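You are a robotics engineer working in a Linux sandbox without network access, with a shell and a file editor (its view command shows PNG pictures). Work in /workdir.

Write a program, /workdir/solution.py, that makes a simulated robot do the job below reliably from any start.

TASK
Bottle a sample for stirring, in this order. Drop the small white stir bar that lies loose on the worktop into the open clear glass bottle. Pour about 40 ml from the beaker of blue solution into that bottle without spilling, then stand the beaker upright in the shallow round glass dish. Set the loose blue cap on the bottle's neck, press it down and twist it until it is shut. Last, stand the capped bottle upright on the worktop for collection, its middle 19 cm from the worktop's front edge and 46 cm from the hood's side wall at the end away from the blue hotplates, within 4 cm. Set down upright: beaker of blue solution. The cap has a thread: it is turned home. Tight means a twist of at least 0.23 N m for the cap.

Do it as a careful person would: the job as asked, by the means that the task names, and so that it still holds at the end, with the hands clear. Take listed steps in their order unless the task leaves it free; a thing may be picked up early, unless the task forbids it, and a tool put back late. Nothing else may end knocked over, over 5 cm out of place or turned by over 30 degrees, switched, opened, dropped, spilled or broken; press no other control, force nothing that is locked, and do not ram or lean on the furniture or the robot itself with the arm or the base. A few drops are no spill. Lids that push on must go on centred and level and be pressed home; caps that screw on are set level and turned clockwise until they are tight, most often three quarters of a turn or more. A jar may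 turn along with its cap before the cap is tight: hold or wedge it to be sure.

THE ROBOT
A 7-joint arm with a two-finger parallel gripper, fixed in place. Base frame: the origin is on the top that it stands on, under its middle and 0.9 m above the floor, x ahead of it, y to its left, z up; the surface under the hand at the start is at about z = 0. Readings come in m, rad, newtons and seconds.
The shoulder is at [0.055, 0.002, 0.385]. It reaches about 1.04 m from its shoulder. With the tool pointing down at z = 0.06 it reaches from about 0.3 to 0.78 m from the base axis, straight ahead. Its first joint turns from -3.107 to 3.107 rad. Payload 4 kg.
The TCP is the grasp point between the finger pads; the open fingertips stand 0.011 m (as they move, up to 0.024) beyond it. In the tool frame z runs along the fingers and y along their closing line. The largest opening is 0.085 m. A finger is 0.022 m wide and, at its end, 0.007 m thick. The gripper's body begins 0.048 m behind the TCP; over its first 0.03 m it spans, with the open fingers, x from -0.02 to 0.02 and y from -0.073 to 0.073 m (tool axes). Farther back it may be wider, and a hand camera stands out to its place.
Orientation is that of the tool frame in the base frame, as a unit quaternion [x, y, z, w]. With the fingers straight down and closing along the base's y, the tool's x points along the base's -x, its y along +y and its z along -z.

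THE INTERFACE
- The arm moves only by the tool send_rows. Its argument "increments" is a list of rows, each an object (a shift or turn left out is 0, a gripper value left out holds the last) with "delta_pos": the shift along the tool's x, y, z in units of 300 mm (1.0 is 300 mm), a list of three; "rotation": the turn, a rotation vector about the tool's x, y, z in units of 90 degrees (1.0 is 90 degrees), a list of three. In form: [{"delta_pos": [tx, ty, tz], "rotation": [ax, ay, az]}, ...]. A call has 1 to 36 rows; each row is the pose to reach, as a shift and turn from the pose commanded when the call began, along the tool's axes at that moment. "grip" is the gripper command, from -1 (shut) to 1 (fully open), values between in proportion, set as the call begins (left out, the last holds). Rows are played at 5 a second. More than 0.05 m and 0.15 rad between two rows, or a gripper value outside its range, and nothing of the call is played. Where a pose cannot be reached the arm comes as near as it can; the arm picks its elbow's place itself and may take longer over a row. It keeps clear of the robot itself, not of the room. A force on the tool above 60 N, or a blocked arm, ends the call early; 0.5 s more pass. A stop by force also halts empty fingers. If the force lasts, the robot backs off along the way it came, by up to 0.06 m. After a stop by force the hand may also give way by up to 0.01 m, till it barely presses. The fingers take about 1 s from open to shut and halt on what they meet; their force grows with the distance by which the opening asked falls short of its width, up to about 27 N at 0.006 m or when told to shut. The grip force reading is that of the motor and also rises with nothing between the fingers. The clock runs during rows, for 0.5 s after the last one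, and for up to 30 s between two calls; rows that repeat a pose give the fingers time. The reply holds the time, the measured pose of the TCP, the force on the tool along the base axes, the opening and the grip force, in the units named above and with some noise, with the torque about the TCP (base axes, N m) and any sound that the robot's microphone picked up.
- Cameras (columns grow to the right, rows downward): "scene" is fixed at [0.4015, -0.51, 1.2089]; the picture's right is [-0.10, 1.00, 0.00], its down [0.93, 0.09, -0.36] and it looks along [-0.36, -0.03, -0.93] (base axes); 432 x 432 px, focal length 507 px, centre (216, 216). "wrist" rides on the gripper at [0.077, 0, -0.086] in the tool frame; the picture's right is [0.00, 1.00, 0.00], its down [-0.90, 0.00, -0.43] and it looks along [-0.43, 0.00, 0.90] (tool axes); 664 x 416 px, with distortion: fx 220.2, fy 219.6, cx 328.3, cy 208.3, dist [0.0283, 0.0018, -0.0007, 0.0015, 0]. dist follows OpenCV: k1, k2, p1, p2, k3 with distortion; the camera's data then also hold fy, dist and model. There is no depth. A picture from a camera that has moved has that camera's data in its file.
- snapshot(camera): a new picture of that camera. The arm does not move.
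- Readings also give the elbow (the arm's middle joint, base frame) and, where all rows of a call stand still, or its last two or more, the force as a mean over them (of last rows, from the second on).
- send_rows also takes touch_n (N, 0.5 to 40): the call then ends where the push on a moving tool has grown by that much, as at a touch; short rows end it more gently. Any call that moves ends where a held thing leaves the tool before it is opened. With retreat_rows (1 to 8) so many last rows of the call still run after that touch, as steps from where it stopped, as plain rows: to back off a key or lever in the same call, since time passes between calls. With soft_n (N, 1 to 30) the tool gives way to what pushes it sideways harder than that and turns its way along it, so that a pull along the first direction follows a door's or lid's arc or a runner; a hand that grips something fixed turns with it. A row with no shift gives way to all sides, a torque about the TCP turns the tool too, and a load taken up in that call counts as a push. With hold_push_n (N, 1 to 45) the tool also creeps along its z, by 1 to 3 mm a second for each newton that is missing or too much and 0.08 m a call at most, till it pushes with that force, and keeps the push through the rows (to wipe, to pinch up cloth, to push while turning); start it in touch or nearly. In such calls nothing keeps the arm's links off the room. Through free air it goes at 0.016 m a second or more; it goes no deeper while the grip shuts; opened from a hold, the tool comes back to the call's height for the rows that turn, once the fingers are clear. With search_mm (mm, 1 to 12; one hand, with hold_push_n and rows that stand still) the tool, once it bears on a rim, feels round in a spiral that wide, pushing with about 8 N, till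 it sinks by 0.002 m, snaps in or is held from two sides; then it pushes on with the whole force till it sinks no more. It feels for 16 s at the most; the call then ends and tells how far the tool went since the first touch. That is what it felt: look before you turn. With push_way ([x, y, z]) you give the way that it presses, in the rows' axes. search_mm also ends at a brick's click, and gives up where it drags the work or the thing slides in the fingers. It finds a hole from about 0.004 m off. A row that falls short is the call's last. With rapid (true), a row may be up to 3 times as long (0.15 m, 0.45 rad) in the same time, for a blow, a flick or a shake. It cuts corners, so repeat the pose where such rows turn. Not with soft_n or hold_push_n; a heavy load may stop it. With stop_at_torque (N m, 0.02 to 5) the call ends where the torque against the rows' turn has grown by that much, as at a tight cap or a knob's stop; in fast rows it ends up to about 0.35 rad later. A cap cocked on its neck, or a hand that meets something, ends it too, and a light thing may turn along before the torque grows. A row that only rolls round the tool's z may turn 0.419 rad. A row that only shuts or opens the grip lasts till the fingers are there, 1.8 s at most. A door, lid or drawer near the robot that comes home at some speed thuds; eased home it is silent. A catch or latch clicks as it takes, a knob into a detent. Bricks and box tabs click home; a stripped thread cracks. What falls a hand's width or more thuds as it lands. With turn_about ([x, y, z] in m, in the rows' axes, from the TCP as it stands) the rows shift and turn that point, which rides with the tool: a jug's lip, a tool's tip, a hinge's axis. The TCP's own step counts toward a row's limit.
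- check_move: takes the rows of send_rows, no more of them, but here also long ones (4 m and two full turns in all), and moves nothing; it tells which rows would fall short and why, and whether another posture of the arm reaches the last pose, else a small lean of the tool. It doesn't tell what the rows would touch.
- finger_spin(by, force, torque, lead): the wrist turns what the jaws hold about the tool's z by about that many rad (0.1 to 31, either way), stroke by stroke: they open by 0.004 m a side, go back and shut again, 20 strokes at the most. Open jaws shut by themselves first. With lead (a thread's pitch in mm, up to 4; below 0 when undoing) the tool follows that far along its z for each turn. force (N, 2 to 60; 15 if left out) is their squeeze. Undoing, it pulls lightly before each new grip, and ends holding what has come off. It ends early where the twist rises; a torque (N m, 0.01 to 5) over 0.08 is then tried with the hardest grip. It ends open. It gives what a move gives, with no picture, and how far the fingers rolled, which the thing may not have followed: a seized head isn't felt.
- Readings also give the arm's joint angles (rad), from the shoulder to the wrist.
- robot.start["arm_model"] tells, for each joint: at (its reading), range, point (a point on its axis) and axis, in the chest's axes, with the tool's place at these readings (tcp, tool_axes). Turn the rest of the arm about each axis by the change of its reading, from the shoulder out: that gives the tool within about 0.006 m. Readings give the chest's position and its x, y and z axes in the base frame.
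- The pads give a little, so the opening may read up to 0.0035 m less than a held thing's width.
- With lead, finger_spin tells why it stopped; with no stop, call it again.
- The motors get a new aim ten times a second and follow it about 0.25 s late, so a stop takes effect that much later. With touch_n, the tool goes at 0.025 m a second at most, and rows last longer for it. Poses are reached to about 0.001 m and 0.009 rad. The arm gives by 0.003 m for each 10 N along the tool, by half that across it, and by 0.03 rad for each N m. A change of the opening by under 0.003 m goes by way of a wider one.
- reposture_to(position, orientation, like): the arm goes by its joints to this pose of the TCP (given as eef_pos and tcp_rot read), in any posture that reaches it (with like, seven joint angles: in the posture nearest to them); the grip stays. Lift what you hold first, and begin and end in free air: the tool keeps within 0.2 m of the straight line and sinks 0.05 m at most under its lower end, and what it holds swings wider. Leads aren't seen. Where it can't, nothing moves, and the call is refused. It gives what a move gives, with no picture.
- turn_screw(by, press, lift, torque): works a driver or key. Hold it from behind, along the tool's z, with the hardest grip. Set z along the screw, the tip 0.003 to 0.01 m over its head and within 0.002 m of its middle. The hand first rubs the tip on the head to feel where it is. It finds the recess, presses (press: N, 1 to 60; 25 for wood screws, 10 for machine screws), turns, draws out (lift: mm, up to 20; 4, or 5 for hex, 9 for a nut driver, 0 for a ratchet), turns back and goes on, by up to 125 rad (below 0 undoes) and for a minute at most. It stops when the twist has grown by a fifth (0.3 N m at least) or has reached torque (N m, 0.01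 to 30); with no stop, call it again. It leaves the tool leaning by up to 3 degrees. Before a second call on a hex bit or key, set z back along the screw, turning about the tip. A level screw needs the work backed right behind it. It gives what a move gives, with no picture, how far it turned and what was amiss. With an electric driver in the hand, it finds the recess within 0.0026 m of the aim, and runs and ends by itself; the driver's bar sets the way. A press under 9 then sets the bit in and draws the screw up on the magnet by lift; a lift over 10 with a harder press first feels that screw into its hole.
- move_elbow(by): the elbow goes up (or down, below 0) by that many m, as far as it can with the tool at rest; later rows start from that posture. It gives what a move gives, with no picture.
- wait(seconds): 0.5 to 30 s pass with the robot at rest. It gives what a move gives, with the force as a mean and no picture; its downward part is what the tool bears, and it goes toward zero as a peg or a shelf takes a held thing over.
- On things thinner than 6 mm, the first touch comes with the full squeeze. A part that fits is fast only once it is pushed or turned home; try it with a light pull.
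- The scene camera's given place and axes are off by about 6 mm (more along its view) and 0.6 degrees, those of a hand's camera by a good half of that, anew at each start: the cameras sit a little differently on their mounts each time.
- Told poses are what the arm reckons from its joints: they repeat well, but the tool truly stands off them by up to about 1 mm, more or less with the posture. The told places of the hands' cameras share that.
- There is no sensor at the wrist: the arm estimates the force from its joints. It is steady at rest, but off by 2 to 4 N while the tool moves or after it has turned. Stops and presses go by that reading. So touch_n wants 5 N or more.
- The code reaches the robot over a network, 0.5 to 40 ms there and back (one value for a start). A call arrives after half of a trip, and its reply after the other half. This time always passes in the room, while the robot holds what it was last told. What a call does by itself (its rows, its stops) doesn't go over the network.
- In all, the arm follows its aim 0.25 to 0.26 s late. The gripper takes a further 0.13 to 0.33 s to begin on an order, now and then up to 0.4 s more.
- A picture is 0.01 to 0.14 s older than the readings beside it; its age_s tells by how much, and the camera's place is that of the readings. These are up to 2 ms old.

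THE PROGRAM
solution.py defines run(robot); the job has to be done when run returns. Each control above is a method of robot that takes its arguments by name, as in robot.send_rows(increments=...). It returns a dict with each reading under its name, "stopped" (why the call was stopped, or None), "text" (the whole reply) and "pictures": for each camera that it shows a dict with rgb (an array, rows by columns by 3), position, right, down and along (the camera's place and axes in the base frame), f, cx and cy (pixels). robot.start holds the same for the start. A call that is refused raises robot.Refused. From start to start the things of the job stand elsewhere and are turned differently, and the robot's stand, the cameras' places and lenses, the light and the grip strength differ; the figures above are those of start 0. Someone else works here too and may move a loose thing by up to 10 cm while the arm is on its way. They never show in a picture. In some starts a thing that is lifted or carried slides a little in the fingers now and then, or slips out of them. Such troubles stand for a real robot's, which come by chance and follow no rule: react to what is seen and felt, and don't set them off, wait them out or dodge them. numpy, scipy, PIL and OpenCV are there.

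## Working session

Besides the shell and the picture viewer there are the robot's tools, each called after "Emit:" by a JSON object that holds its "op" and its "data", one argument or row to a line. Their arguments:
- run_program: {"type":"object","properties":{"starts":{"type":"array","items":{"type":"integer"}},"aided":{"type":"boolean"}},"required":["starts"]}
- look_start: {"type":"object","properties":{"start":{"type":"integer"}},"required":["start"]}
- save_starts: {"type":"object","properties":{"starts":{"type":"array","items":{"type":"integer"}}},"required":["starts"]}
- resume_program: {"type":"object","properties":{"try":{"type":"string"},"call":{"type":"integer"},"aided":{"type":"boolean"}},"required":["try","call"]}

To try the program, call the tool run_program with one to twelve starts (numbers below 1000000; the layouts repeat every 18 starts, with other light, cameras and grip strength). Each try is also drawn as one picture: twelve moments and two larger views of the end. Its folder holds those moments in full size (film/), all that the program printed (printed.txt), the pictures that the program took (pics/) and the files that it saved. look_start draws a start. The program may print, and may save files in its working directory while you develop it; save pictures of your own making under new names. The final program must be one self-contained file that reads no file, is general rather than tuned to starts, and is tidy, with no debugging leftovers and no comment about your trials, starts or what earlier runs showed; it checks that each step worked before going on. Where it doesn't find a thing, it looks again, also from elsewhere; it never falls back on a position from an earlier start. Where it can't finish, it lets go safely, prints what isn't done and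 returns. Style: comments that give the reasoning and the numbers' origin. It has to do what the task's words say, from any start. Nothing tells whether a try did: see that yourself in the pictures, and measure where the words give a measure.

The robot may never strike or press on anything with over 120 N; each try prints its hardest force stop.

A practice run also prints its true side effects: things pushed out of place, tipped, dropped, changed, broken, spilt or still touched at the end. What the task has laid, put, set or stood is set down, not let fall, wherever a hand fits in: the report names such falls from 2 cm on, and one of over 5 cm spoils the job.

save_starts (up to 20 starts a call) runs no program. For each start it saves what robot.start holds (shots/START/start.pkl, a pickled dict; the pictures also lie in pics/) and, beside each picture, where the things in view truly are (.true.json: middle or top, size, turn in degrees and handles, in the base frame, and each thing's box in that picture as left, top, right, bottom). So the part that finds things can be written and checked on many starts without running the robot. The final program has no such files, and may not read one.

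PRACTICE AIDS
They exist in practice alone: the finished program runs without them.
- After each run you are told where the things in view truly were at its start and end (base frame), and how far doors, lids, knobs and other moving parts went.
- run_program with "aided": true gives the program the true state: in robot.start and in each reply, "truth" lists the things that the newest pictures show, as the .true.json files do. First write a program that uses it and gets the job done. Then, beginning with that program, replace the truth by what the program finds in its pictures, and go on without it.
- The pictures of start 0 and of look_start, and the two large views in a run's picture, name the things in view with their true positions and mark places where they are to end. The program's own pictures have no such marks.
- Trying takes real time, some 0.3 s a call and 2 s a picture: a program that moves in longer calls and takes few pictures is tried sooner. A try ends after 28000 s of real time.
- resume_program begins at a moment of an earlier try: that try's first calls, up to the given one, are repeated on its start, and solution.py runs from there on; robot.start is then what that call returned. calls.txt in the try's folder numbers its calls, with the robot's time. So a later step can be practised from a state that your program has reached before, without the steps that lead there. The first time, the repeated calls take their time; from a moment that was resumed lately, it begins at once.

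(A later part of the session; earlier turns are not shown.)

```bash
cd /workdir && cat src/p0_head.py src/p1_kin.py
```

```text
"""Bottles a sample for stirring in a fume hood.

The stir bar goes into the bottle, 40 ml are poured after it, the beaker is stood in the dish, the cap is
screwed on, and the bottle is stood at its place. All is found with the wrist camera, whose mount is first
calibrated on the glass rims. Each move is checked against a model of arm, hood and glassware, and each
step by picture or touch. If a step fails, the hand is emptied, all is found anew, and the job goes on.

Lengths are in m and angles in rad, in the hood frame (see Worker). The sizes written here are those of
robot, hood and labware; where anything stands is measured each time.
"""
from collections import namedtuple

import cv2
import numpy as np
from scipy import ndimage, optimize
from scipy.spatial import cKDTree
from scipy.spatial.transform import Rotation

UP = np.array([0.0, 0.0, 1.0])
NOTHING = np.zeros((0, 3))
rad = np.radians

# Room to spare along a way. The arm model is true to 6 mm, so nothing under the least margin is taken;
# beyond the wide one, more is no better.
WIDE_MARGIN, GOOD_MARGIN, LEAST_MARGIN = 0.03, 0.02, 0.008
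# The wrist camera's place in the tool frame, from the robot's description.
CAMERA = np.array([0.077, 0.0, -0.086])

# The labware's outer sizes as stacks of cylinders (radius, top). Once it wears its cap, the bottle is 'capped'.
BODIES = {'bottle': [(0.035, 0.095), (0.028, 0.105), (0.021, 0.138)],
          'capped': [(0.035, 0.095), (0.028, 0.105), (0.024, 0.146)],
          'beaker': [(0.031, 0.077)], 'dish': [(0.044, 0.015)], 'cap': [(0.024, 0.027)], 'bar': [(0.017, 0.01)]}


class Trouble(Exception):
    """A step did not go as planned; the text says what was seen or felt."""


def heading(azimuth):
    return np.array([np.cos(azimuth), np.sin(azimuth), 0.0])


def wrap(angle):
    return (angle + np.pi) % (2 * np.pi) - np.pi


def turn(vector):
    return Rotation.from_rotvec(vector).as_matrix()


def at(xy, z):
    return np.array([xy[0], xy[1], z])


def apart(a, b):
    return np.linalg.norm(np.subtract(a[:2], b[:2]))


def azimuth_of(vector):
    return np.arctan2(vector[1], vector[0])


def tool_axes(azimuth, lean=0.0):
    """Tool frame with a level closing line: the camera's side faces the azimuth,
    and the fingers, from pointing straight down, swing that way by lean."""
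    h = heading(azimuth)
    z = np.sin(lean) * h - np.cos(lean) * UP
    x = np.cos(lean) * h + np.sin(lean) * UP
    return np.column_stack([x, np.cross(z, x), z])


def compose(a, b):
    """The pose b, given in the frame a; a pose is (position, axes)."""
    return a[0] + a[1] @ b[0], a[1] @ b[1]


def inverse(pose):
    return -pose[1].T @ pose[0], pose[1].T


def shifted(pose, by):
    return pose[0] + by, pose[1]


def raised(pose, z):
    return at(pose[0], z), pose[1]


def line(start, end, step=0.03, swing=0.12):
    """Rows from one pose (left out) straight to another."""
    (p0, r0), (p1, r1) = start, end
    rot = Rotation.from_matrix(r0.T @ r1).as_rotvec()
    n = int(max(1, np.ceil(np.linalg.norm(p1 - p0) / step), np.ceil(np.linalg.norm(rot) / swing)))
    return [(p0 + (p1 - p0) * k / n, r0 @ turn(rot * k / n)) for k in range(1, n + 1)]


def polyline(poses, step=0.03, swing=0.12):
    return [row for a, b in zip(poses, poses[1:]) for row in line(a, b, step, swing)]


# ---------------------------------------------------------------- the arm and its room

class Kinematics:
    """The arm model of robot.start in the hood frame, for many postures at once."""

    def __init__(self, start, frame):
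        model = start['arm_model']
        chest = frame @ np.array(start['chest axes']).T
        origin = frame @ np.array(start['chest position'])
        self.zero = np.array(model['at'])
        self.limits = np.array(model['range'])
        self.points = np.array(model['point']) @ chest.T + origin
        axes = np.array(model['axis']) @ chest.T
        self.axes = axes / np.linalg.norm(axes, axis=1, keepdims=True)
        self.cross = [np.cross(np.eye(3), a) for a in self.axes]
        self.tcp = chest @ np.array(model['tcp']) + origin
        self.tool = Rotation.from_matrix(chest @ np.array(model['tool_axes']).T).as_matrix()
        self.frame = frame

    def forward(self, q):
        """TCP, tool axes, joint points and joint axes for each row of q."""
        r = np.tile(np.eye(3), (len(q), 1, 1))
        t = np.zeros((len(q), 3))
        points, axes = [], []
        for i, k in enumerate(self.cross):
            points.append(r @ self.points[i] + t)
            axes.append(r @ self.axes[i])
            a = (q[:, i] - self.zero[i])[:, None, None]
            r = r @ (np.eye(3) + np.sin(a) * k + (1 - np.cos(a)) * (k @ k))
            t = points[-1] - r @ self.points[i]
        return r @ self.tcp + t, r @ self.tool, np.stack(points, 1), np.stack(axes, 1)

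    def step(self, q, pose, rounds=2):
        """The least joint motion to a pose, which is how send_rows picks its elbow.
        Returns the postures and how far each missed before the last round."""
        for _ in range(rounds):
            p, r, points, axes = self.forward(q)
            jac = np.concatenate([np.cross(axes, p[:, None] - points), axes], 2)
            error = np.c_[pose[0] - p, Rotation.from_matrix(pose[1] @ r.transpose(0, 2, 1)).as_rotvec()]
            gram = jac.transpose(0, 2, 1) @ jac + 1e-5 * np.eye(6)
            q = q + np.clip((jac @ np.linalg.solve(gram, error[:, :, None]))[:, :, 0], -0.5, 0.5)
        return q, np.linalg.norm(error[:, :3], axis=1)

    def postures(self, pose):
        """Postures that reach a pose, with the elbow swung round the line from shoulder to wrist."""
        _, _, straight, _ = self.forward(np.zeros((1, 7)))
        base = straight[0] @ self.frame
        shoulder = np.array([base[0, 0], base[0, 1], base[1, 2]])
        upper, fore = base[3, 2] - base[1, 2], base[5, 2] - base[3, 2]
        r = self.frame.T @ pose[1]
        way = self.frame.T @ pose[0] - r[:, 2] * np.linalg.norm(self.tcp - self.points[5]) - shoulder
        d = np.linalg.norm(way)
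        if not upper - fore + 0.05 < d < upper + fore - 0.001:
            return np.zeros((0, 7))
        n = way / d
        side = np.cross(UP, n) / np.linalg.norm(np.cross(UP, n))
        along = (upper ** 2 - fore ** 2 + d * d) / (2 * d)
        seeds = []
        for swivel in rad(np.arange(-90, 91, 10)):
            out = np.cos(swivel) * np.cross(n, side) + np.sin(swivel) * side
            elbow = along * n + np.sqrt(upper ** 2 - along ** 2) * out
            q1, q2 = np.arctan2(elbow[1], elbow[0]), np.arccos(elbow[2] / upper)
            f = Rotation.from_euler('ZY', [q1, q2]).inv().apply((way - elbow) / fore)
            q3, q4 = np.arctan2(-f[1], f[0]), np.arccos(np.clip(f[2], -1, 1))
            m = (turn(UP * q1) @ Rotation.from_euler('YZY', [q2, -q3, q4]).as_matrix()).T @ r @ turn(UP * np.pi)
            q5, q6 = -np.arctan2(m[1, 2], m[0, 2]), np.arccos(np.clip(m[2, 2], -1, 1))
            q7 = -np.arctan2(m[2, 1], -m[2, 0])
            seeds.append([q1, q2, q3, q4, q5, q6, q7])
            seeds.append([q1, q2, q3, q4, wrap(q5 + np.pi), -q6, wrap(q7 + np.pi)])
        q, miss = self.step(np.array(seeds), pose, 5)
        return q[(miss < 1e-3) & (self.slack(q) > 0)]

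    def slack(self, q):
        """Angle left to the nearest joint limit. A nearly straight elbow moves
        sluggishly, so its last 0.15 rad count as used up."""
        return np.minimum(np.minimum(q - self.limits[:, 0], self.limits[:, 1] - q).min(1), q[:, 3] - 0.15)


def finger_tip(gap):
    """How far the tips stand beyond the TCP: the fingers swing on links of 57.5 mm,
    from 11 mm when open to 24 mm when shut."""
    return 0.011 + np.sqrt(0.0575 ** 2 - (gap / 2 - 0.0055) ** 2) - 0.044


def hand_points(gap):
    """Points on the outline of fingers, linkage, body, cameras and wrist (tool frame).
    The description gives the fingers and the body's front; the rest is as pictures of the hand show it."""
    tip, half = finger_tip(gap), gap / 2
    knuckle = 0.062 + 0.011 * gap / 0.085
    outline = [(tip, half + 0.007, 0.011), (tip - 0.02, half + 0.009, 0.011),
               (tip - 0.048, half + 0.031, 0.014), (-0.07, knuckle, 0.02), (-0.092, knuckle, 0.02)]
    points = []
    for a, b in zip(outline, outline[1:]):
        for z, y, x in np.linspace(a, b, 4):
            points += [(i * x, j * y, z) for i in (-1, 0, 1) for j in (-1, 1)]
    points += [(i * 0.011, j * half, tip) for i in (-1, 0, 1) for j in (-1, 1)]
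    points += [(i * 0.02, y, -0.05) for i in (-1, 0, 1) for y in np.linspace(-0.04, 0.04, 5)]
    ring = np.linspace(0, 2 * np.pi, 16, endpoint=False)
    for z in np.arange(-0.08, -0.32, -0.02):
        r = 0.04 if z > -0.135 else 0.048
        points += [(r * np.cos(a), r * np.sin(a), z) for a in ring]
    points += [(x, y, z) for x in (0.06, 0.08, 0.098) for y in (-0.02, 0, 0.02) for z in (-0.075, -0.095, -0.115)]
    points += [(x, y, z) for x in (0.05, 0.078) for y in (-0.048, -0.024, 0, 0.024, 0.048) for z in (-0.135, -0.17)]
    return np.array(points)


def box_distance(p, low, high):
    """Below zero inside the box."""
    out = np.maximum(np.array(low) - p, p - np.array(high))
    return np.linalg.norm(np.maximum(out, 0), axis=-1) + np.minimum(out.max(-1), 0)


class Room:
    """What the arm must keep off: the hood, the robot's own stand and the things on the worktop."""

    def __init__(self, frame):
        self.frame = frame
        # Rough values that only keep the first look round clear; the job uses the measured ones.
        self.front, self.wall = -0.175, 1.07
        self.places = {}
        self.clutter = None

    def furniture(self, p):
        """Distances from the stand's plate with its foot, its post and camera head, the sash's rail and handle,
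        the tall rack with its taps behind the hotplates, and two walls. The stand's parts are fixed in
        the base frame, the hood's to the worktop's front edge and the side wall."""
        base = p @ self.frame
        return np.array([np.minimum(box_distance(base, (-0.095, -0.135, 0.075), (0.122, 0.217, 0.105)),
                                    box_distance(base, (-0.12, -0.12, 0), (0.12, 0.12, 0.075))),
                         np.hypot(base[..., 0] + 0.065, base[..., 1] - 0.17) - 0.03,
                         box_distance(base, (-0.1, 0.125, 0.825), (0.005, 0.21, 0.925)),
                         box_distance(p, (self.front + 0.035, -9, 0.775), (self.front + 0.085, 9, 9)),
                         np.hypot(p[..., 0] - self.front + 0.01, p[..., 2] - 0.805) - 0.014,
                         box_distance(p, (self.front + 0.475, -9, 0), (9, self.wall - 1.17, 9)),
                         self.wall - p[..., 1], self.front + 0.68 - p[..., 0]])

    def loose(self, p, skip=()):
        d = np.full(p.shape[:-1], 0.06)
        for name, place in self.places.items():
            if name not in skip:
                for radius, top in BODIES[name]:
                    out, over = np.linalg.norm(p[..., :2] - place[:2], axis=-1) - radius, p[..., 2] - top
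                    d = np.minimum(d, np.hypot(np.maximum(out, 0), np.maximum(over, 0))
                                   + np.minimum(np.maximum(out, over), 0))
        if self.clutter is not None:
            d = np.minimum(d, self.clutter.query(p, distance_upper_bound=0.06)[0])
        return d

    def hand(self, poses, gap, skip=(), load=NOTHING):
        """Least distance of the hand and its load from all but the things in skip.
        Fingers and load may come down to the worktop."""
        outline = np.vstack([hand_points(gap), load])
        p = np.array([outline @ r.T + position for position, r in poses])
        body = p[:, outline[:, 2] < -0.045]
        return min(self.furniture(p).min(), self.loose(p, skip).min(), body[..., 2].min())

    def links(self, joints):
        """Least distance of upper arm, forearm and wrist from the room, indexed [obstacle, posture]."""
        # Balls along the links: from joint, to joint, shares of the way, and the link's radius.
        parts = [(1, 3, np.linspace(0.25, 1, 6), 0.052), (3, 3, [0], 0.066), (3, 5, np.linspace(0, 1, 11), 0.05)]
        p = np.stack([joints[:, a] + s * (joints[:, b] - joints[:, a]) for a, b, ss, _ in parts for s in ss], 1)
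        radius = np.array([r for _, _, ss, r in parts for _ in ss])
        # Glassware is up to 0.15 m high near the front and 0.26 m at the back.
        over = p[..., 2] - np.where(p[..., 0] > self.front + 0.55, 0.26, 0.15)
        return (np.concatenate([self.furniture(p), [over]]) - radius).min(2)


class Arm:
    """The robot's controls in the hood frame, with every move checked against the room first."""

    def __init__(self, robot, frame, room):
        self.robot, self.frame, self.room = robot, frame, room
        self.kin = Kinematics(robot.start, frame)
        self.refused, self.blocks = [], 0
        self.read(robot.start)
        self.aim = self.pose

    def read(self, reply):
        self.reply = reply
        self.pose = (self.frame @ np.array(reply['eef_pos']),
                     self.frame @ Rotation.from_quat(reply['tcp_rot']).as_matrix())
        self.q = np.array(reply['joint angles'])
        self.gap = reply['finger_gap']
        self.force = self.frame @ np.array(reply.get('mean force', reply['contact_force']))
        return reply

    def margins(self, q):
        """How far (m) each posture is from the room. Joint limits count too, 0.1 rad as 1 cm."""
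        return np.minimum(self.room.links(self.kin.forward(q)[2]).min(0), self.kin.slack(q) / 10)

    def rate(self, q, rows):
        """Least margin of each starting posture along the rows, and the postures at the end.
        The present posture may be left however tight it is, as long as it gets no tighter."""
        least, excused = np.full(len(q), 0.06), np.full(len(q), np.inf)
        if len(q) == 1 and (q == self.q).all():
            excused = self.margins(self.kin.step(q, self.aim)[0]) - 0.001
        for pose in rows:
            q, miss = self.kin.step(q, pose)
            margin = self.margins(q)
            excused[margin >= GOOD_MARGIN] = np.inf
            margin = np.where(margin >= excused, np.maximum(margin, 2 * LEAST_MARGIN), margin)
            least = np.min([least, margin, np.where(miss < 0.012, 1, -miss)], 0)
            if least.max() < 0:
                break
        return least, q

    def play(self, rows, **options):
        """Sends poses as rows, 36 to a call in units of 0.3 m and 90 degrees; returns why it stopped, or None."""
        for i in range(0, len(rows), 36):
            part = rows[i:i + 36]
            p0, r0 = self.aim
            increments = [{'delta_pos': (r0.T @ (p - p0) / 0.3).tolist(),
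                           'rotation': (Rotation.from_matrix(r0.T @ r).as_rotvec() / (np.pi / 2)).tolist()}
                          for p, r in part]
            stopped = self.read(self.robot.send_rows(increments=increments, **options))['stopped']
            self.aim = self.pose if stopped or 'hold_push_n' in options else part[-1]
            if stopped:
                return stopped
        return None

    def go(self, position, axes=None, step=0.03, swing=0.12, **options):
        target = (np.array(position, float), self.aim[1] if axes is None else axes)
        return self.play(line(self.aim, target, step, swing) + [target], **options)

    def grip(self, gap):
        self.play([self.aim], grip=float(np.clip(2 * gap / 0.085 - 1, -1, 1)))

    def joint_way(self, q0, q1):
        """Margin of the straight way in joint space, along which reposture_to goes."""
        if any(np.abs(np.r_[q0, q1] - way).max() < 0.3 for way in self.refused):
            return -1.0
        n = int(np.abs(q1 - q0).max() / 0.06) + 3
        p, r, joints, _ = self.kin.forward(np.linspace(q0, q1, n))
        chord = np.linspace(p[0], p[-1], 30)
        # The robot refuses a way that strays 0.2 m from the straight line or sinks 0.05 m under its ends.
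        stray = np.linalg.norm(p[:, None] - chord, axis=2).min(1).max()
        if stray > 0.18 or p[:, 2].min() < min(p[0, 2], p[-1, 2]) - 0.04:
            return -1.0
        links, poses = self.room.links(joints), list(zip(p, r))
        least = np.r_[links.min(1), self.room.hand(poses, self.gap) - 0.02]
        first = np.r_[links[:, 0], self.room.hand(poses[:1], self.gap) - 0.02]
        # What is close already may be left, as long as it comes no closer.
        return np.where(least > first - 0.001, np.maximum(least, GOOD_MARGIN + 0.001), least).min()

    def send_posture(self, q):
        """Returns why the move was stopped, or None."""
        (position,), (axes,), _, _ = self.kin.forward(q[None])
        self.read(self.robot.reposture_to(
            position=(self.frame.T @ position).tolist(),
            orientation=Rotation.from_matrix(self.frame.T @ axes).as_quat().tolist(), like=q.tolist()))
        self.aim = self.pose
        return self.reply['stopped']

    def reposture(self, q):
        """False if the robot finds no way there. A way that failed is not asked for again."""
        start = self.q
        try:
            if not (stopped := self.send_posture(q)):
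                return True
        except self.robot.Refused:
            stopped = None
        self.refused.append(np.r_[start, q])
        # Near its own stand the robot halts the arm before anything is touched.
        if not stopped or "near the robot's body" in stopped:
            return False
        # Anything else is not to be leant on: the arm goes 0.3 rad back the way it came.
        self.blocks += 1
        back = start - self.q
        self.send_posture(self.q + back * 0.3 / max(0.3, np.abs(back).max()))
        raise Trouble(f'the arm met something: {stopped}')

    def give_room(self):
        """Within some 3 cm of its post or camera head the robot halts the arm, unless that moves straight away.
        So from under 4 cm the upper arm is first swung or bowed clear, while the elbow keeps the hand high."""
        postures = self.q + [[swing, bow, 0, -bow, 0, 0, 0] for bow in (0, 0.3) for swing in (0, -0.4, 0.4)]
        clear = self.room.links(self.kin.forward(postures)[2])[1:3].min(0)
        if clear[0] < 0.04:
            for i in np.argsort(-np.minimum(clear, 0.06), kind='stable'):
                if (clear[i] > clear[0] + 0.015 and self.margins(postures)[i] >= GOOD_MARGIN
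                        and self.joint_way(self.q, postures[i]) >= GOOD_MARGIN and self.reposture(postures[i])):
                    return

    def route(self, pose, then=()):
        """The best way to a pose in free air from which the rows in then can follow:
        its margin, and the postures to pass by reposture_to (none: straight rows will do)."""
        rows, then = line(self.aim, pose), list(then)
        best = min(self.rate(self.q[None], rows + then)[0][0], self.room.hand(rows, self.gap) - 0.015), []
        if best[0] >= WIDE_MARGIN:
            return best
        goals = self.kin.postures(pose)
        if not len(goals):
            return best
        margins = np.minimum(self.rate(goals, [pose] + then)[0], WIDE_MARGIN)
        order = [i for i in np.argsort(0.001 * np.abs(goals - self.q).sum(1) - margins) if margins[i] > 0]
        for i in order:
            if margins[i] > best[0] + 0.002:
                margin = min(margins[i], self.joint_way(self.q, goals[i]))
                if margin > best[0] + 0.002:
                    best = margin, [goals[i]]
        if best[0] >= GOOD_MARGIN or not order:
            return best
        for q in self.stretched():
            first = self.joint_way(self.q, q)
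            for i in order[:6]:
                if min(first, margins[i]) > best[0] + 0.002:
                    margin = min(first, margins[i], self.joint_way(q, goals[i]))
                    if margin > best[0] + 0.002:
                        best = margin, [q, goals[i]]
        return best

    def stretched(self):
        """Postures over the worktop in which the elbow is low and passes under the sash."""
        return np.vstack([self.kin.postures((np.array([0.02, reach, 0.27]), tool_axes(rad(90), rad(15))))
                          for reach in (0.7, 0.55)])

    def travel(self, pose, then=()):
        """Goes to a pose in free air; False if there is no safe way."""
        for _ in range(6):
            margin, stops = self.route(pose, then)
            if margin < LEAST_MARGIN:
                break
            if all(self.reposture(q) for q in stops):
                return not self.go(*pose)
            self.give_room()
        return False

    def is_aloft(self, q):
        """Behind the robot and overhead nothing has been seen. There the arm keeps well above the tallest
        glassware and below the camera head, with the hand short of the hotplates and clear of its own upper arm."""
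        (tcp,), _, (joints,), _ = self.kin.forward(q[None])
        heights = np.r_[joints[3:, 2] - 0.15, tcp[2]]
        own = np.linalg.norm(np.linspace(joints[1], joints[3], 6) - tcp, axis=1).min()
        return (self.kin.slack(q[None])[0] > 0.1 and 0.35 < heights.min() and heights.max() < 0.75
                and tcp[1] > -0.25 and own > 0.17)

    def leave_corner(self):
        """The arm may begin wedged under the sash or behind the stand's post. A tree of short random joint
        moves is grown until the worktop can be reached, and the way through it is taken with short cuts."""
        goals = self.stretched()
        goals = goals[self.margins(goals) >= WIDE_MARGIN]
        rng, ways = np.random.default_rng(len(self.refused)), [[self.q]]
        for _ in range(20000):
            aim = self.q + rng.uniform(-2, 2, 7)
            way = ways[np.abs([way[-1][:4] for way in ways] - aim[:4]).sum(1).argmin()]
            q = way[-1] + np.clip(aim - way[-1], -0.5, 0.5) * rng.random(7) * [1, 1, 1, 1, 0.5, 1, 0]
            if self.is_aloft(q) and self.joint_way(way[-1], q) >= LEAST_MARGIN:
                ways.append(way + [q])
                goal = goals[np.abs(goals - q).sum(1).argmin()]
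                if self.joint_way(q, goal) >= LEAST_MARGIN:
                    break
        else:
            raise Trouble('the arm finds no way out of its corner')
        left = ways[-1][1:] + [goal]
        while left:
            far = max(i for i, q in enumerate(left) if i == 0 or self.joint_way(self.q, q) >= GOOD_MARGIN)
            if not self.reposture(left[far]):
                return
            left = left[far + 1:]
```

```bash
cd /workdir && cat src/p4_hand.py
```

```text
# ---------------------------------------------------------------- finding, taking and setting down

# At this TCP height the beaker, which hangs 45 mm lower, passes over bottle and flask.
HOVER = 0.215
# The part of the worktop (x from, to; y from, to) that the hand can reach from above.
AREA = (-0.15, 0.27, 0.15, 1.04)

# Camera place, azimuth and lean (degrees) of pictures that show each part of the worktop from three sides or more.
SURVEY = [((0.0, 0.42, 0.35), 90, 15), ((0.13, 0.36, 0.36), 20, 20), ((-0.06, 0.52, 0.34), 30, 20),
          ((0.16, 0.58, 0.36), 40, 20), ((0.0, 0.72, 0.34), 70, 25), ((0.03, 0.8, 0.33), 100, 40),
          ((0.2, 0.76, 0.35), 90, 35), ((0.24, 0.66, 0.37), 130, 30), ((0.1, 0.62, 0.33), 150, 30),
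          ((0.25, 0.48, 0.38), 165, 15), ((0.23, 0.3, 0.38), 160, 12), ((0.1, 0.42, 0.33), 180, 25)]

# The opening that each thing gives in the fingers, and the opening to come down over it with.
WIDTH = {'bar': 0.010, 'beaker': 0.055, 'cap': 0.046, 'capped': 0.046}
OPENING = {'bar': 0.03, 'beaker': 0.085, 'cap': 0.066, 'capped': 0.066}

# A thing in the hand and its pose in the tool frame.
Hold = namedtuple('Hold', 'name pose')
# One way to do a step: its poses, the first and last in free air; the things that it is meant to come
# close to; how much margin (m) it has to gain to be preferred to the usual way; and the hold after it.
Move = namedtuple('Move', 'poses skip cost hold azimuth')


def camera_at(position, axes):
    return np.array(position) - axes @ CAMERA, axes


def facing(point, axes):
    """The pose at hover height that shows a point 14 degrees off the tool's z, just clear of fingers and load."""
    ray = axes @ [-0.24, 0, 0.97]
    return camera_at(point + ray * (HOVER + (axes @ CAMERA)[2] - point[2]) / ray[2], axes)


def holding_at(hold, position, axes):
    """The tool pose that puts the held thing's own frame there."""
    return compose((position, axes), inverse(hold.pose))


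def standing(hold, place, floor, azimuth):
    return holding_at(hold, at(place, floor), turn(UP * azimuth))


def stand_move(hold, place, floor, azimuth, skip, cost):
    pose = standing(hold, place, floor, azimuth)
    return Move([raised(pose, HOVER), pose, raised(pose, HOVER)], skip, cost, None, azimuth)


def load_of(hold):
    return outline(hold.name) @ hold.pose[1].T + hold.pose[0] if hold else NOTHING


class Worker:
    """Keeps track of where the things stand, and picks them up and sets them down."""

    def __init__(self, robot):
        # The hood frame has x toward the hood's back and y along it, from the robot to the job. The stand
        # faces one way or the other; the job lies on the side where the scene camera's axis meets the worktop.
        position, along = (np.array(robot.start['pictures']['scene'][key]) for key in ('position', 'along'))
        side = np.sign(position[1] - along[1] * position[2] / along[2])
        self.robot, self.frame = robot, np.diag([side, side, 1.0])
        self.room = Room(self.frame)
        self.arm = Arm(robot, self.frame, self.room)
        self.places, self.angles = self.room.places, {}
        self.mount = np.zeros(6)
        self.capped_top = LOOSE_TOP
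        self.hold = self.taken_from = self.goal = None

    def look(self):
        picture = self.robot.snapshot(camera='wrist')['pictures']['wrist']
        return View(picture, self.frame, self.mount, self.arm.pose, self.arm.gap, load_of(self.hold))

    def sightings(self, view, name, area):
        """Without those on other glassware, whose rims and gleams can look alike."""
        clutter = self.room.clutter
        return [s for s in sightings(view, name, area, self.capped_top)
                if clutter is None or clutter.query(at(s.centre, 0.015))[0] > 0.004]

    def sight(self, view, name, within=0.006):
        """The sighting of a thing at its known place, or None."""
        place = self.places[name]
        near = [s for s in self.sightings(view, name, around(place, 0.07)) if apart(s.centre, place) < within]
        return max(near, key=lambda s: s.score, default=None)

    def settle(self, name, group):
        """Takes a thing's place, and the way its length or its spout points, from agreeing sightings."""
        weights = np.array([s.score / np.sum((s.centre - s.view.camera()[0]) ** 2) for s in group]) ** 2
        self.places[name] = np.average([s.centre for s in group], 0, weights)
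        if name == 'bar':
            self.angles[name] = np.angle(weights @ [np.exp(2j * s.angle) for s in group]) / 2
        if name == 'beaker':
            self.angles[name] = ROUND[np.argmax(weights @ [spout_evidence(s) for s in group])]

    def correct_spout(self, sighting):
        """From afar the solution may hide the spout. True if this close sighting shows it plainly elsewhere."""
        evidence = spout_evidence(sighting)
        angle = ROUND[evidence.argmax()]
        if evidence.max() < 0.0013 or abs(wrap(angle - self.angles['beaker'])) < rad(10):
            return False
        self.angles['beaker'] = angle
        return True

    def survey(self, names, shift):
        """Goes over the worktop with an empty hand and finds the things named; returns the pictures.
        A later round is shifted, so that what a gleam or a finger hid comes into view."""
        self.places.clear()
        self.arm.give_room()
        poses = [camera_at(position + shift, tool_axes(rad(azimuth), rad(lean))) for position, azimuth, lean in SURVEY]
        if all(self.arm.route(pose)[0] < LEAST_MARGIN for pose in poses):
            self.arm.leave_corner()
        views = [self.look() for pose in poses if self.arm.travel(pose)]

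        def group(name, area):
            found = [s for view in views for s in self.sightings(view, name, area)]
            return agreeing(found, views, 0.012 if name in RINGS else 0.007)

        rings = [(name, found) for name in names if name in RINGS and (found := group(name, AREA))]
        if len(rings) == len(RINGS):
            calibrate(self.mount, rings)
        areas = {name: around(found[0].centre, 0.075) for name, found in rings}
        for name in names:
            if found := group(name, areas.get(name, AREA)):
                self.settle(name, found)
        return views

    def measure_room(self, views):
        """Finds the edges that the task measures from, and the other things on the worktop."""
        front = front_edge(views)
        wall = side_wall(views, front) if front else None
        if not wall:
            raise Trouble("the worktop's front edge or the side wall was not seen")
        self.room.front, self.room.wall = front, wall
        self.room.clutter = cKDTree(clutter_points(views, self.places, front))
        # The task's place for the bottle: 19 cm from the edge and 46 cm from the wall.
        self.goal = np.array([front + 0.19, wall - 0.46, 0.0])

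    def seek(self, name):
        """Looks for a thing from several places round where it was: it may have been moved by 10 cm."""
        place, views, found, group = self.places[name], [], [], []
        self.carry(raised(self.arm.aim, max(HOVER, self.arm.aim[0][2])))
        for dx, dy in ((0, 0), (0, 1), (1, 0), (0, -1), (-1, 0), (1, 1), (1, -1), (-1, -1), (-1, 1)):
            pose = shifted(facing(place + 0.07 * np.array([dx, dy, 0]), self.arm.aim[1]), UP * 0.02)
            if len(group) < 3 and self.is_clear(pose):
                self.carry(pose)
                views.append(self.look())
                found += self.sightings(views[-1], name, around(place, 0.17))
                group = agreeing(found, views, 0.007)
        if not group:
            raise Trouble(f'the {name} is not where it was')
        self.settle(name, group)

    def undisturbed(self, target):
        """Looks whether all stands as the plan has it, and refines the target's place. What seems
        gone or shows up elsewhere is sought. False if something has moved."""
        pose, before = self.arm.aim, dict(self.places)
        view = self.look()
        for name, place in before.items():
            found = self.sightings(view, name, around(place, 0.15))
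            # Seen at a slant, each millimetre of error in a thing's height shifts it by as much.
            distance = apart(place, view.camera()[0])
            near = [s for s in found if apart(s.centre, place) < 0.006 + 0.03 * distance * (name != target)]
            if near and name == target:
                self.places[name] = max(near, key=lambda s: s.score).centre
            elif not near:
                in_plain_view = (name in ('bottle', 'beaker') and distance < 0.12
                                 and view.sees(circle(place, [0.035])).all())
                if name == target or in_plain_view or any(s.score > 0.75 for s in found):
                    self.seek(name)
        if any(apart(self.places[name], place) > 0.006 for name, place in before.items()):
            return False
        if self.arm.aim is not pose:
            self.carry(pose)
        return True

    def is_clear(self, pose):
        rows = line(self.arm.aim, pose)
        return min(self.arm.rate(self.arm.q[None], rows)[0][0],
                   self.room.hand(rows, self.arm.gap, (), load_of(self.hold))) >= LEAST_MARGIN

    def plan(self, *stages):
        """Picks one move of each stage so that arm, hand and load keep clear all the way; a stage lists
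        its moves for a given hold. An empty hand may begin in any posture, a load goes by straight rows.
        Returns the first move and all rows, or None."""
        arm = self.arm
        best, best_merit = None, -1.0
        # The elbow drifts a little from the forecast; a way planned before the grasp is not given up for that.
        grace = 0.004 if self.hold else 0.0

        def extend(moves, rows, q, margins, hold):
            nonlocal best, best_merit
            cost = sum(move.cost for move in moves)
            if len(moves) == len(stages):
                margin = margins.max() if self.hold else min(margins.max(), arm.route(rows[0], rows[1:])[0])
                if margin >= LEAST_MARGIN and margin - cost > best_merit:
                    best, best_merit = (moves[0], rows), margin - cost
                return
            for move in sorted(stages[len(moves)](hold), key=lambda m: m.cost):
                needed = max(LEAST_MARGIN, best_merit + cost + move.cost + 0.001)
                if needed > margins.max():
                    return
                name, load = (hold or move.hold).name, load_of(hold)
                way = [move.poses[0]]
                if hold:
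                    last = rows[-1] if rows else arm.aim
                    way = polyline([last, raised(last, max(last[0][2], way[0][0][2])), way[0]], 0.04, 0.2)
                own = polyline(move.poses, 0.04, 0.2)
                # Places are known to 2 mm, so the hand needs 6 mm less margin than the arm's rough outline.
                clear = 0.006 + self.room.hand(own, OPENING[name], move.skip + (name,), load)
                if clear < needed or 0.006 + self.room.hand(way, WIDTH[name], (name,), load) < needed:
                    continue
                start = arm.kin.postures(way[0]) if q is None else q
                if len(start):
                    rated, end = arm.rate(start, way + own)
                    rated = np.minimum(np.minimum(rated + grace, margins), clear)
                    if (good := rated >= needed).any():
                        extend(moves + [move], rows + way + own, end[good], rated[good], move.hold)

        extend([], [], arm.q[None] if self.hold else None, np.array([GOOD_MARGIN]), self.hold)
        return best

    def grasp(self, name, tool, angle, cost):
        """The move that takes a thing with the tool in this pose; its own x then points along angle."""
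        hold = Hold(name, compose(inverse(tool), (at(self.places[name], 0), turn(UP * angle))))
        return Move([raised(tool, HOVER), tool, raised(tool, HOVER)], (), cost, hold, angle)

    def has_hold(self):
        """The opening reads up to 3.5 mm short, as the pads give."""
        return self.hold is not None and abs(self.arm.gap - WIDTH[self.hold.name]) < 0.005

    def carry(self, *poses, step=0.02):
        """Goes straight through the poses, and checks that nothing was met and the load is still there."""
        stopped = self.arm.play(polyline((self.arm.aim,) + poses, step, 0.1) + [poses[-1]])
        if stopped:
            raise Trouble(f'the arm was stopped: {stopped}')
        if self.hold and not self.has_hold():
            raise Trouble(f'the {self.hold.name} has left the fingers')

    def approach(self, name, *stages):
        """Brings the open hand over a thing, by a move of the first stage from which the later stages can follow,
        and returns that move; None if there is no clear way. It looks from above, and again just over the thing."""
        for attempt in range(5):
            plan = self.plan(*stages)
            if not plan:
                return None
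            (move, rows), planned = plan, self.places[name]
            if not self.arm.travel(rows[0], rows[1:]):
                raise Trouble(f'there is no safe way over the {name}')
            self.arm.grip(OPENING[name])
            if not self.undisturbed(name):
                continue
            self.carry(shifted(move.poses[1], at(self.places[name] - planned, min(0.06, 0.205 - move.poses[1][0][2]))))
            if sighting := self.sight(self.look(), name):
                self.places[name] = sighting.centre
                if name == 'beaker' and self.correct_spout(sighting):
                    self.carry(raised(self.arm.aim, HOVER))
                    continue
            elif attempt < 2:
                self.seek(name)
                continue
            return move._replace(poses=[shifted(pose, at(self.places[name] - planned, 0)) for pose in move.poses])
        raise Trouble(f'the {name} did not stay in one place')

    def take(self, name, *stages):
        """Grips a thing; False if there is no clear way."""
        move = self.approach(name, *stages)
        if not move:
            return False
        if self.feel_down(move.poses[1], 10) > 0.003:
            raise Trouble(f'the fingers met something on the way down to the {name}')
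        self.arm.grip(0)
        # The arm stops up to a millimetre off its aim; the pads centre the thing only along their closing line.
        off = (self.arm.pose[0] - move.poses[1][0]) @ move.poses[1][1] * [1, 0, 1]
        self.hold, self.taken_from = Hold(name, shifted(move.hold.pose, -off)), self.places.pop(name)
        if not self.has_hold():
            raise Trouble(f'the fingers shut to {self.arm.gap * 1000:.0f} mm, which is not the {name}')
        return True

    def bring(self, target, *stages):
        """Carries the load to the first pose of a move of the first stage, from where the target is
        in view, and returns that move."""
        for _ in range(4):
            plan = self.plan(*stages) or self.plan(stages[0])
            if not plan:
                raise Trouble(f'there is no clear way to the {target} with the {self.hold.name}')
            self.carry(plan[0].poses[0])
            if self.undisturbed(target):
                return plan[0]
        raise Trouble(f'the {target} did not stay in one place')

    def feel_down(self, pose, newtons, beyond=0.0):
        """Goes down to a pose, or so far beyond, until the hand bears on something; returns how high over
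        the pose that is. The force reading wanders in motion, so an early stop counts only if it repeats."""
        arm, last = self.arm, np.inf
        end = shifted(pose, -UP * beyond)
        for _ in range(6):
            stopped = arm.play(line(arm.aim, end, 0.002 if beyond else 0.005) + [end], touch_n=newtons)
            height = arm.pose[0][2] - pose[0][2]
            if not stopped or height < 0.002 or abs(height - last) < 0.0015:
                break
            last = height
            arm.go(at(pose[0], arm.pose[0][2] + 0.003), pose[1])
        return height

    def lower(self, pose):
        """Brings the load down until it bears. It may have slid in the fingers, the beaker as
        far as its rim and the others by the pads' hold, so that much of the way goes by touch."""
        slide = 0.05 if self.hold.name == 'beaker' else 0.025
        self.carry(raised(pose, max(self.arm.aim[0][2], pose[0][2] + 0.012)))
        self.carry(raised(pose, min(self.arm.aim[0][2], pose[0][2] + slide)))
        height = self.feel_down(pose, 6, 0.012)
        if not self.has_hold():
            raise Trouble(f'the {self.hold.name} has left the fingers')
        if height < -0.009:
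            raise Trouble(f'nothing bears the {self.hold.name}')
        return height

    def release(self):
        """Lets go of the load where it stands and rises."""
        name, (position, axes) = self.hold.name, compose(self.arm.pose, self.hold.pose)
        self.arm.grip(OPENING[name])
        self.places[name], self.angles[name] = at(position, self.taken_from[2]), azimuth_of(axes[:, 0])
        self.hold = None
        self.carry(raised(self.arm.aim, HOVER))

    def free_places(self, name, near, count):
        """Places on the flat of the worktop, 5 cm apart and nearest first, with 18 mm of room round the thing."""
        points = grid(self.room.front + 0.1, self.room.front + 0.3, 0.36, self.room.wall - 0.2, 0.01, 0.015)
        points = np.vstack([at(near, 0.01), points.reshape(-1, 3)])
        points = points[self.room.loose(points, (name,)) > BODIES[name][0][0] + 0.018]
        places = []
        for point in sorted(points, key=lambda p: apart(p, near)):
            if all(apart(point, place) > 0.05 for place in places):
                places.append(point)
        return places[:count]

    def standings(self, hold, place, floor, skip=(), cost=0.0):
        """Moves that stand the load on a place from above, turned any way."""
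        for azimuth in rad(np.arange(0, 360, 30)):
            swing = abs(wrap(azimuth - azimuth_of(self.arm.aim[1] @ hold.pose[1][:, 0])))
            yield stand_move(hold, place, floor, azimuth, skip, cost + 0.0005 * swing)

    def empty_hand(self):
        """Stands what is still in the fingers on a free place, and rises."""
        self.arm.aim = self.arm.pose
        if self.has_hold():
            name = self.hold.name
            if compose(self.arm.pose, self.hold.pose)[0][2] > 0.02:
                self.carry(raised(self.arm.aim, HOVER))
                plan = self.plan(lambda hold: [
                    move for i, place in enumerate(self.free_places(name, self.taken_from, 6))
                    for move in self.standings(hold, place, 0, cost=0.001 * i)])
                if not plan:
                    raise Trouble(f'there is no free place for the {name}')
                self.carry(plan[0].poses[0])
                self.lower(plan[0].poses[1])
            else:
                self.feel_down(shifted(self.arm.aim, -UP * compose(self.arm.pose, self.hold.pose)[0][2]), 6, 0.012)
            self.release()
        self.hold = None
        self.carry(raised(self.arm.aim, max(HOVER, self.arm.aim[0][2])))
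        self.arm.grip(0.085)
```

```bash
cd /workdir && sed -n 1,290p src/p5_job.py
```

```text
# ---------------------------------------------------------------- the job

# The dose (ml) and the twist (N m) are the task's. The level reads to about 2 ml, and a top-up
# of under 5 ml would only dribble.
DOSE, LEAST_DOSE, TIGHT = 40, 35, 0.23
# The cap is turned by the fingertips on its top, with nearly the most that hold_push_n gives. At this opening
# the fingers' links stand in line under the push; wider, they fold at the knuckle, and narrower, the tips skid.
TIPS_APART, PUSH = 0.015, 44
# The thread draws the cap down by this much in a turn.
PITCH = 0.004
# An opening that takes the stir bar even by its ends, with 8 mm to spare at each.
PULL_OPENING = BAR_LENGTH + 0.016
ATTEMPTS = 12
AZIMUTHS = rad(np.arange(0, 360, 20))

# One turn of the hand on the cap: how many turns it went, how far it sank meanwhile,
# the twist on the way, and how far the thread has drawn the cap down since it lay loose.
Stroke = namedtuple('Stroke', 'turns sunk twist drawn')


class Job(Worker):
    """The steps of the job, and how far it has come."""

    def __init__(self, robot):
        super().__init__(robot)
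        self.bar_let_go = self.bar_in = self.cap_on = self.cap_tight = self.bottle_still = False
        self.full = self.loose_height = None
        self.poured, self.pours_begun = 0.0, 0

    def find_things(self, shift):
        """Surveys the worktop, and takes from it how the last step has ended."""
        places, names = self.places, ['beaker', 'dish', 'bottle', 'cap']
        views = self.survey(names + ['bar'] * (not self.bar_in) + ['capped'] * self.cap_on, shift)
        if 'capped' in places:
            names = ['beaker', 'dish', 'capped']
        elif 'bottle' in places and 'cap' in places:
            self.cap_on = False
        # A bar that was let go in the mouth and lies nowhere on the worktop is in the bottle.
        if self.bar_let_go and 'bottle' in places:
            self.bar_in |= 'bar' not in places or apart(places['bar'], places['bottle']) < 0.035
        names += ['bar'] * (not self.bar_in)
        for name in set(places) - set(names):
            del places[name]
        if missing := [name for name in names if name not in places]:
            raise Trouble('not found: ' + ', '.join(missing))
        if self.goal is None:
            self.measure_room(views)

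    # The stir bar

    def bar_grasps(self, _):
        """The fingertips stop 2 mm over the worktop and take the bar by one half, so that the other
        can dip into the mouth. A bar taken a little askew swings into line as they shut."""
        for angle in self.angles['bar'] + np.array([0, np.pi]):
            for skew in (0, -12, 12, -24, 24):
                for lean in (0, -12, 12, -24):
                    azimuth, axes = angle + rad(skew), tool_axes(angle + rad(skew), rad(lean))
                    z = 0.002 + finger_tip(0.01) * np.cos(rad(lean)) + 0.011 * abs(np.sin(rad(lean)))
                    middle = self.places['bar'] + heading(azimuth) * 0.008 * (1 + lean / 24)
                    tool = at(middle - axes[:, 2] * 0.021, z), axes
                    yield self.grasp('bar', tool, azimuth, 0.00015 * abs(skew) + 0.00012 * abs(lean))

    def bar_over_mouth(self, hold, azimuth):
        """The bar points down into the mouth at 60 degrees, with the fingertips 5 mm over the rim."""
        axes = turn(UP * azimuth) @ turn([0, -rad(60), 0])
        pose = holding_at(hold, self.places['bottle'] + 0.0015 * heading(azimuth) - axes[:, 2] * BAR_RADIUS, axes)
        lowest = (pose[1] @ [-0.011, 0, finger_tip(0.022)])[2]
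        return raised(pose, RINGS['bottle'].top + 0.005 - lowest)

    def bar_drops(self, hold):
        for azimuth in AZIMUTHS:
            pose = self.bar_over_mouth(hold, azimuth)
            # Seen from a hand that leans more, the mouth is too flat an ellipse.
            look, over = facing(self.places['bottle'], tool_axes(azimuth, rad(40))), raised(pose, HOVER)
            yield Move([look, over, pose, over], ('bottle',), 0, None, azimuth)

    def bar_pulls(self):
        """Ways for a leaning hand to come in low, pinch the bar with the fingertips' lower corners, and draw it
        9 cm back to where there is room; each with its merit. A bar pinched at a slant may spring out."""
        bar = self.places['bar']
        for azimuth in AZIMUTHS:
            place = bar - 0.09 * heading(azimuth)
            room = min(self.room.loose(place, ('bar',)), self.room.furniture(at(place, 0.09)).min() - 0.03)
            if room < 0.03 or place[0] < self.room.front + 0.08:
                continue
            for lean in rad([20, 35, 50]):
                axes = tool_axes(azimuth, lean)
                pinch = at(bar, 0.002) - axes @ [-0.011, 0, finger_tip(WIDTH['bar'])], axes
                out = shifted(pinch, place - bar + UP * 0.003)
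                poses = [raised(out, HOVER), shifted(out, UP * 0.012), shifted(pinch, UP * 0.015),
                         pinch, out, raised(out, HOVER)]
                margin = 0.006 + self.room.hand(polyline(poses, 0.01), PULL_OPENING, ('bar',))
                if margin >= LEAST_MARGIN:
                    slant = abs(np.sin(2 * (azimuth - self.angles['bar'])))
                    yield min(margin, GOOD_MARGIN) + 0.2 * room - 0.006 * slant - 0.004 * lean, poses

    def draw_out_bar(self):
        """For a bar that lies too close to the stand or the glassware to be taken by one half."""
        for _, poses in sorted(self.bar_pulls(), key=lambda pull: -pull[0]):
            if self.arm.travel(poses[0], polyline(poses)):
                self.arm.grip(PULL_OPENING)
                self.carry(*poses[1:3])
                self.feel_down(poses[3], 10)
                self.arm.grip(0)
                # The hand has to come out from under the stand's plate even if it loses the bar on the way.
                if self.arm.go(*poses[4], step=0.01):
                    self.arm.go(*poses[4], step=0.01)
                self.arm.grip(PULL_OPENING)
                return

    def drop_bar(self):
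        if not self.take('bar', self.bar_grasps, self.bar_drops):
            self.draw_out_bar()
            raise Trouble('the bar could not be taken where it lay')
        self.bar_let_go = False
        self.carry(raised(self.arm.aim, HOVER))
        move = self.bring('bottle', self.bar_drops)
        pose = self.bar_over_mouth(self.hold, move.azimuth)
        self.carry(raised(pose, HOVER), shifted(pose, UP * 0.02))
        if self.feel_down(pose, 10) > 0.003 or not self.has_hold():
            raise Trouble('the bar did not reach the mouth')
        self.arm.grip(0.022)
        self.hold = None
        self.carry(raised(pose, HOVER))
        self.arm.grip(0.085)
        self.bar_let_go = True
        self.bar_in = self.bar_shows_in_bottle(move.azimuth)
        if not self.bar_in:
            raise Trouble('the bar does not show in the bottle')

    def bar_shows_in_bottle(self, azimuth):
        """Looks through the glass from beside the neck, and from other sides if the label is in the way.
        Gleams shift from view to view, the bar does not."""
        bottle, views, found = self.places['bottle'], [], []
        for swing, off in ((0, 0.08), (25, 0.1), (70, 0.09), (110, 0.08), (-25, 0.1), (-70, 0.09), (-110, 0.08)):
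            over = at(bottle - off * heading(azimuth + rad(swing)), 0.325)
            pose = camera_at(over, tool_axes(azimuth, rad(40)))
            if self.is_clear(pose):
                self.carry(pose)
                views.append(self.look())
                found += [s for s in bar_sightings(views[-1], around(bottle, 0.03), 0.07)
                          if apart(s.centre, bottle) < 0.028]
                if agreeing(found, views, 0.005):
                    return any(self.sight(view, 'bottle') for view in views)
        return False

    # The beaker

    def leaning_grasp(self, place, azimuth):
        """Leaning 45 degrees toward the spout, the hand is as far from level before the pour as after it."""
        return at(place, 0.045), tool_axes(azimuth, rad(45))

    def pouring_grasps(self, _):
        spout = self.angles['beaker']
        for skew in (0, -15, 15, -30, 30):
            yield self.grasp('beaker', self.leaning_grasp(self.places['beaker'], spout + rad(skew)), spout,
                             0.00015 * abs(skew))

    def upright_grasps(self, _):
        """With the spout clear of the fingers: from straight above, or leaning where that is out of reach."""
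        spout = self.angles['beaker']
        for skew in rad([0, 180, -25, 25, 155, 205, -50, 50, 130, 230]):
            for lean in (0, 20, 40):
                tool = at(self.places['beaker'], 0.055 - 0.0002 * lean), tool_axes(spout + skew, rad(lean))
                yield self.grasp('beaker', tool, spout, 0.001 * abs(np.sin(skew)) + 0.00003 * lean)

    def pouring_stands(self):
        """Places and spout directions, near the beaker, that leave the leaning hand room and easy reach."""
        start = self.places['beaker']
        for place in self.free_places('beaker', np.array([start[0], np.clip(start[1], 0.55, 0.75)]), 14):
            for i, azimuth in enumerate(rad([120, 150, 90, 60, 180, 30])):
                grasp = self.leaning_grasp(place, azimuth)
                if (place[1] > 0.54 and abs(wrap(azimuth - self.angles['beaker'])) > rad(20)
                        and self.room.hand(line(raised(grasp, HOVER), grasp, 0.05), 0.085, ('beaker',)) > 0.015):
                    yield 0.015 * apart(place, start) + 0.0005 * i, place, azimuth

    def turn_beaker(self):
        """Stands the beaker so that it can be taken for pouring."""
        stands = list(self.pouring_stands())

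        def turnings(hold):
            return [stand_move(hold, place, 0, azimuth, (), cost) for cost, place, azimuth in stands]

        if not self.take('beaker', self.upright_grasps, turnings):
            raise Trouble('there is no clear way to the beaker')
        self.carry(shifted(self.arm.aim, UP * 0.012))
        plan = self.plan(turnings)
        if not plan:
            raise Trouble('there is no free place to turn the beaker')
        self.move_over(plan[0].poses[1])
        self.lower(plan[0].poses[1])
        self.release()
        self.seek('beaker')

    def move_over(self, pose):
        """Carries the load over a pose: 12 mm over the worktop where the way is free, else over everything."""
        low = shifted(pose, UP * 0.012)
        if self.arm.aim[0][2] < low[0][2] + 0.01 and self.is_clear(low):
            self.carry(low, step=0.012)
        else:
            self.carry(raised(self.arm.aim, HOVER), raised(pose, HOVER))

    def pouring(self, hold, azimuth, tilt):
        """The tool pose for a tilt of the beaker. The lip stays 3 mm short of the mouth's middle,
        as low over it as the beaker's wall allows."""
        axes = turn(UP * azimuth) @ turn([0, tilt, 0])
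        height = 0.136 + np.interp(tilt, rad([0, 30, 40, 50, 70]), [0.11, 0.07, 0.024, 0.014, 0.008])
        return holding_at(hold, at(self.places['bottle'], height) - 0.003 * heading(azimuth) - axes @ LIP, axes)

    def pours(self, hold):
        for azimuth in np.r_[AZIMUTHS, AZIMUTHS + rad(10)]:
            poses = [self.pouring(hold, azimuth, tilt) for tilt in rad([0, 30, 45, 74, 45, 30, 0])]
            yield Move([facing(self.places['bottle'], poses[0][1])] + poses, ('bottle',), 0, hold, azimuth)

    def dish_moves(self, hold):
        for move in self.standings(hold, self.places['dish'], 0.003, ('dish',)):
            yield move._replace(poses=[facing(self.places['dish'], move.poses[0][1])] + move.poses)

    def follow_mouth(self):
        """With the beaker just over the bottle, so that it hides part of the rim: whether
        the mouth is where it should be. Its place is refined by what shows."""
        view = self.look()
        mouth = fit_ring(view, self.places['bottle'], RINGS['bottle'], least=0.3)
        if not mouth or mouth.score < 0.5 or apart(mouth.centre, self.places['bottle']) > 0.005:
            return False
        ray = (mouth.centre - view.camera()[0]) @ view.camera()[1]
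        self.places['bottle'] = view.onto(ray[None], UP * RINGS['bottle'].top)[0]
        return True

    def follow_rim(self):
        """Corrects the hold by where the beaker's rim shows; returns the picture, the rim's centre and its bulge."""
        view = self.look()
        view.open[:] = 1
        base, axes = compose(self.arm.pose, self.hold.pose)
        rim, bulge = held_rim(view, base + axes[:, 2] * LIP[2], axes)
        if (np.abs(bulge) < 0.0008).mean() < 0.45:
            raise Trouble("the beaker's rim does not show where the hand should hold it")
        self.hold = Hold('beaker', compose(inverse(self.arm.pose), (rim - axes[:, 2] * LIP[2], axes)))
        return view, rim, bulge

    def gauge(self):
        """Lets the solution settle, and measures how the upright beaker sits in the hand; returns the ml in it."""
        for _ in range(3):
            self.robot.wait(seconds=2)
            view, rim, bulge = self.follow_rim()
            if (surface := held_surface(view, rim)) is not None:
                break
        else:
            raise Trouble('the level in the beaker cannot be read')
        axes = compose(self.arm.pose, self.hold.pose)[1]
        bulge = ndimage.gaussian_filter1d(np.clip(bulge, -0.0005, 0.004), 2, mode='wrap')
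        bulge[np.cos(ROUND) < 0.7] = 0
        peak = np.maximum(bulge - 0.5 * bulge.max(), 0)
        if bulge.max() > 0.001:
            axes = axes @ turn(UP * (peak @ wrap(ROUND)) / peak.sum())
        depth = np.linalg.norm(rim - surface)
        # The line from surface to rim gives the beaker's axis to about half a degree.
        tipped = np.cross(axes[:, 2], (rim - surface) / depth)
        if np.linalg.norm(tipped) > rad(0.7):
            axes = turn(tipped) @ axes
        self.hold = Hold('beaker', compose(inverse(self.arm.pose), (rim - axes[:, 2] * LIP[2], axes)))
        return 1e6 * np.pi * BORE ** 2 * (DEPTH - depth)

    def pour_once(self, end):
        """Tilts the beaker over the bottle as far as end; returns the ml that it holds afterwards."""
        azimuth = self.bring('bottle', self.pours, self.dish_moves).azimuth

        def tilt_through(*tilts):
            self.carry(*[self.pouring(self.hold, azimuth, tilt) for tilt in tilts])

        tilt_through(0)
        volume = self.gauge()
        # Well before the solution reaches the lip, mouth and rim are both close under the camera.
        ready = tilt_that_keeps(volume) - rad(8)
        tilt_through(*np.linspace(0, ready - rad(4), 9)[1:])
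        if self.follow_mouth():
            self.follow_rim()
            tilt_through(ready)
            # A thin stream clings to the spout and dribbles, so the tilt is brisk both ways;
            # 2 s let the solution run down to the lip's level.
            there = np.linspace(ready, end, int(np.ceil((end - ready) / rad(6))) + 1)[1:]
            back = np.linspace(end, ready, int(np.ceil((end - ready) / rad(7.5))) + 1)[1:]
            if self.arm.play([self.pouring(self.hold, azimuth, tilt) for tilt in [*there, *[end] * 10, *back]]):
                tilt_through(ready)
        tilt_through(*np.linspace(ready, 0, 9)[1:])
        return self.gauge()

    def pour(self):
```

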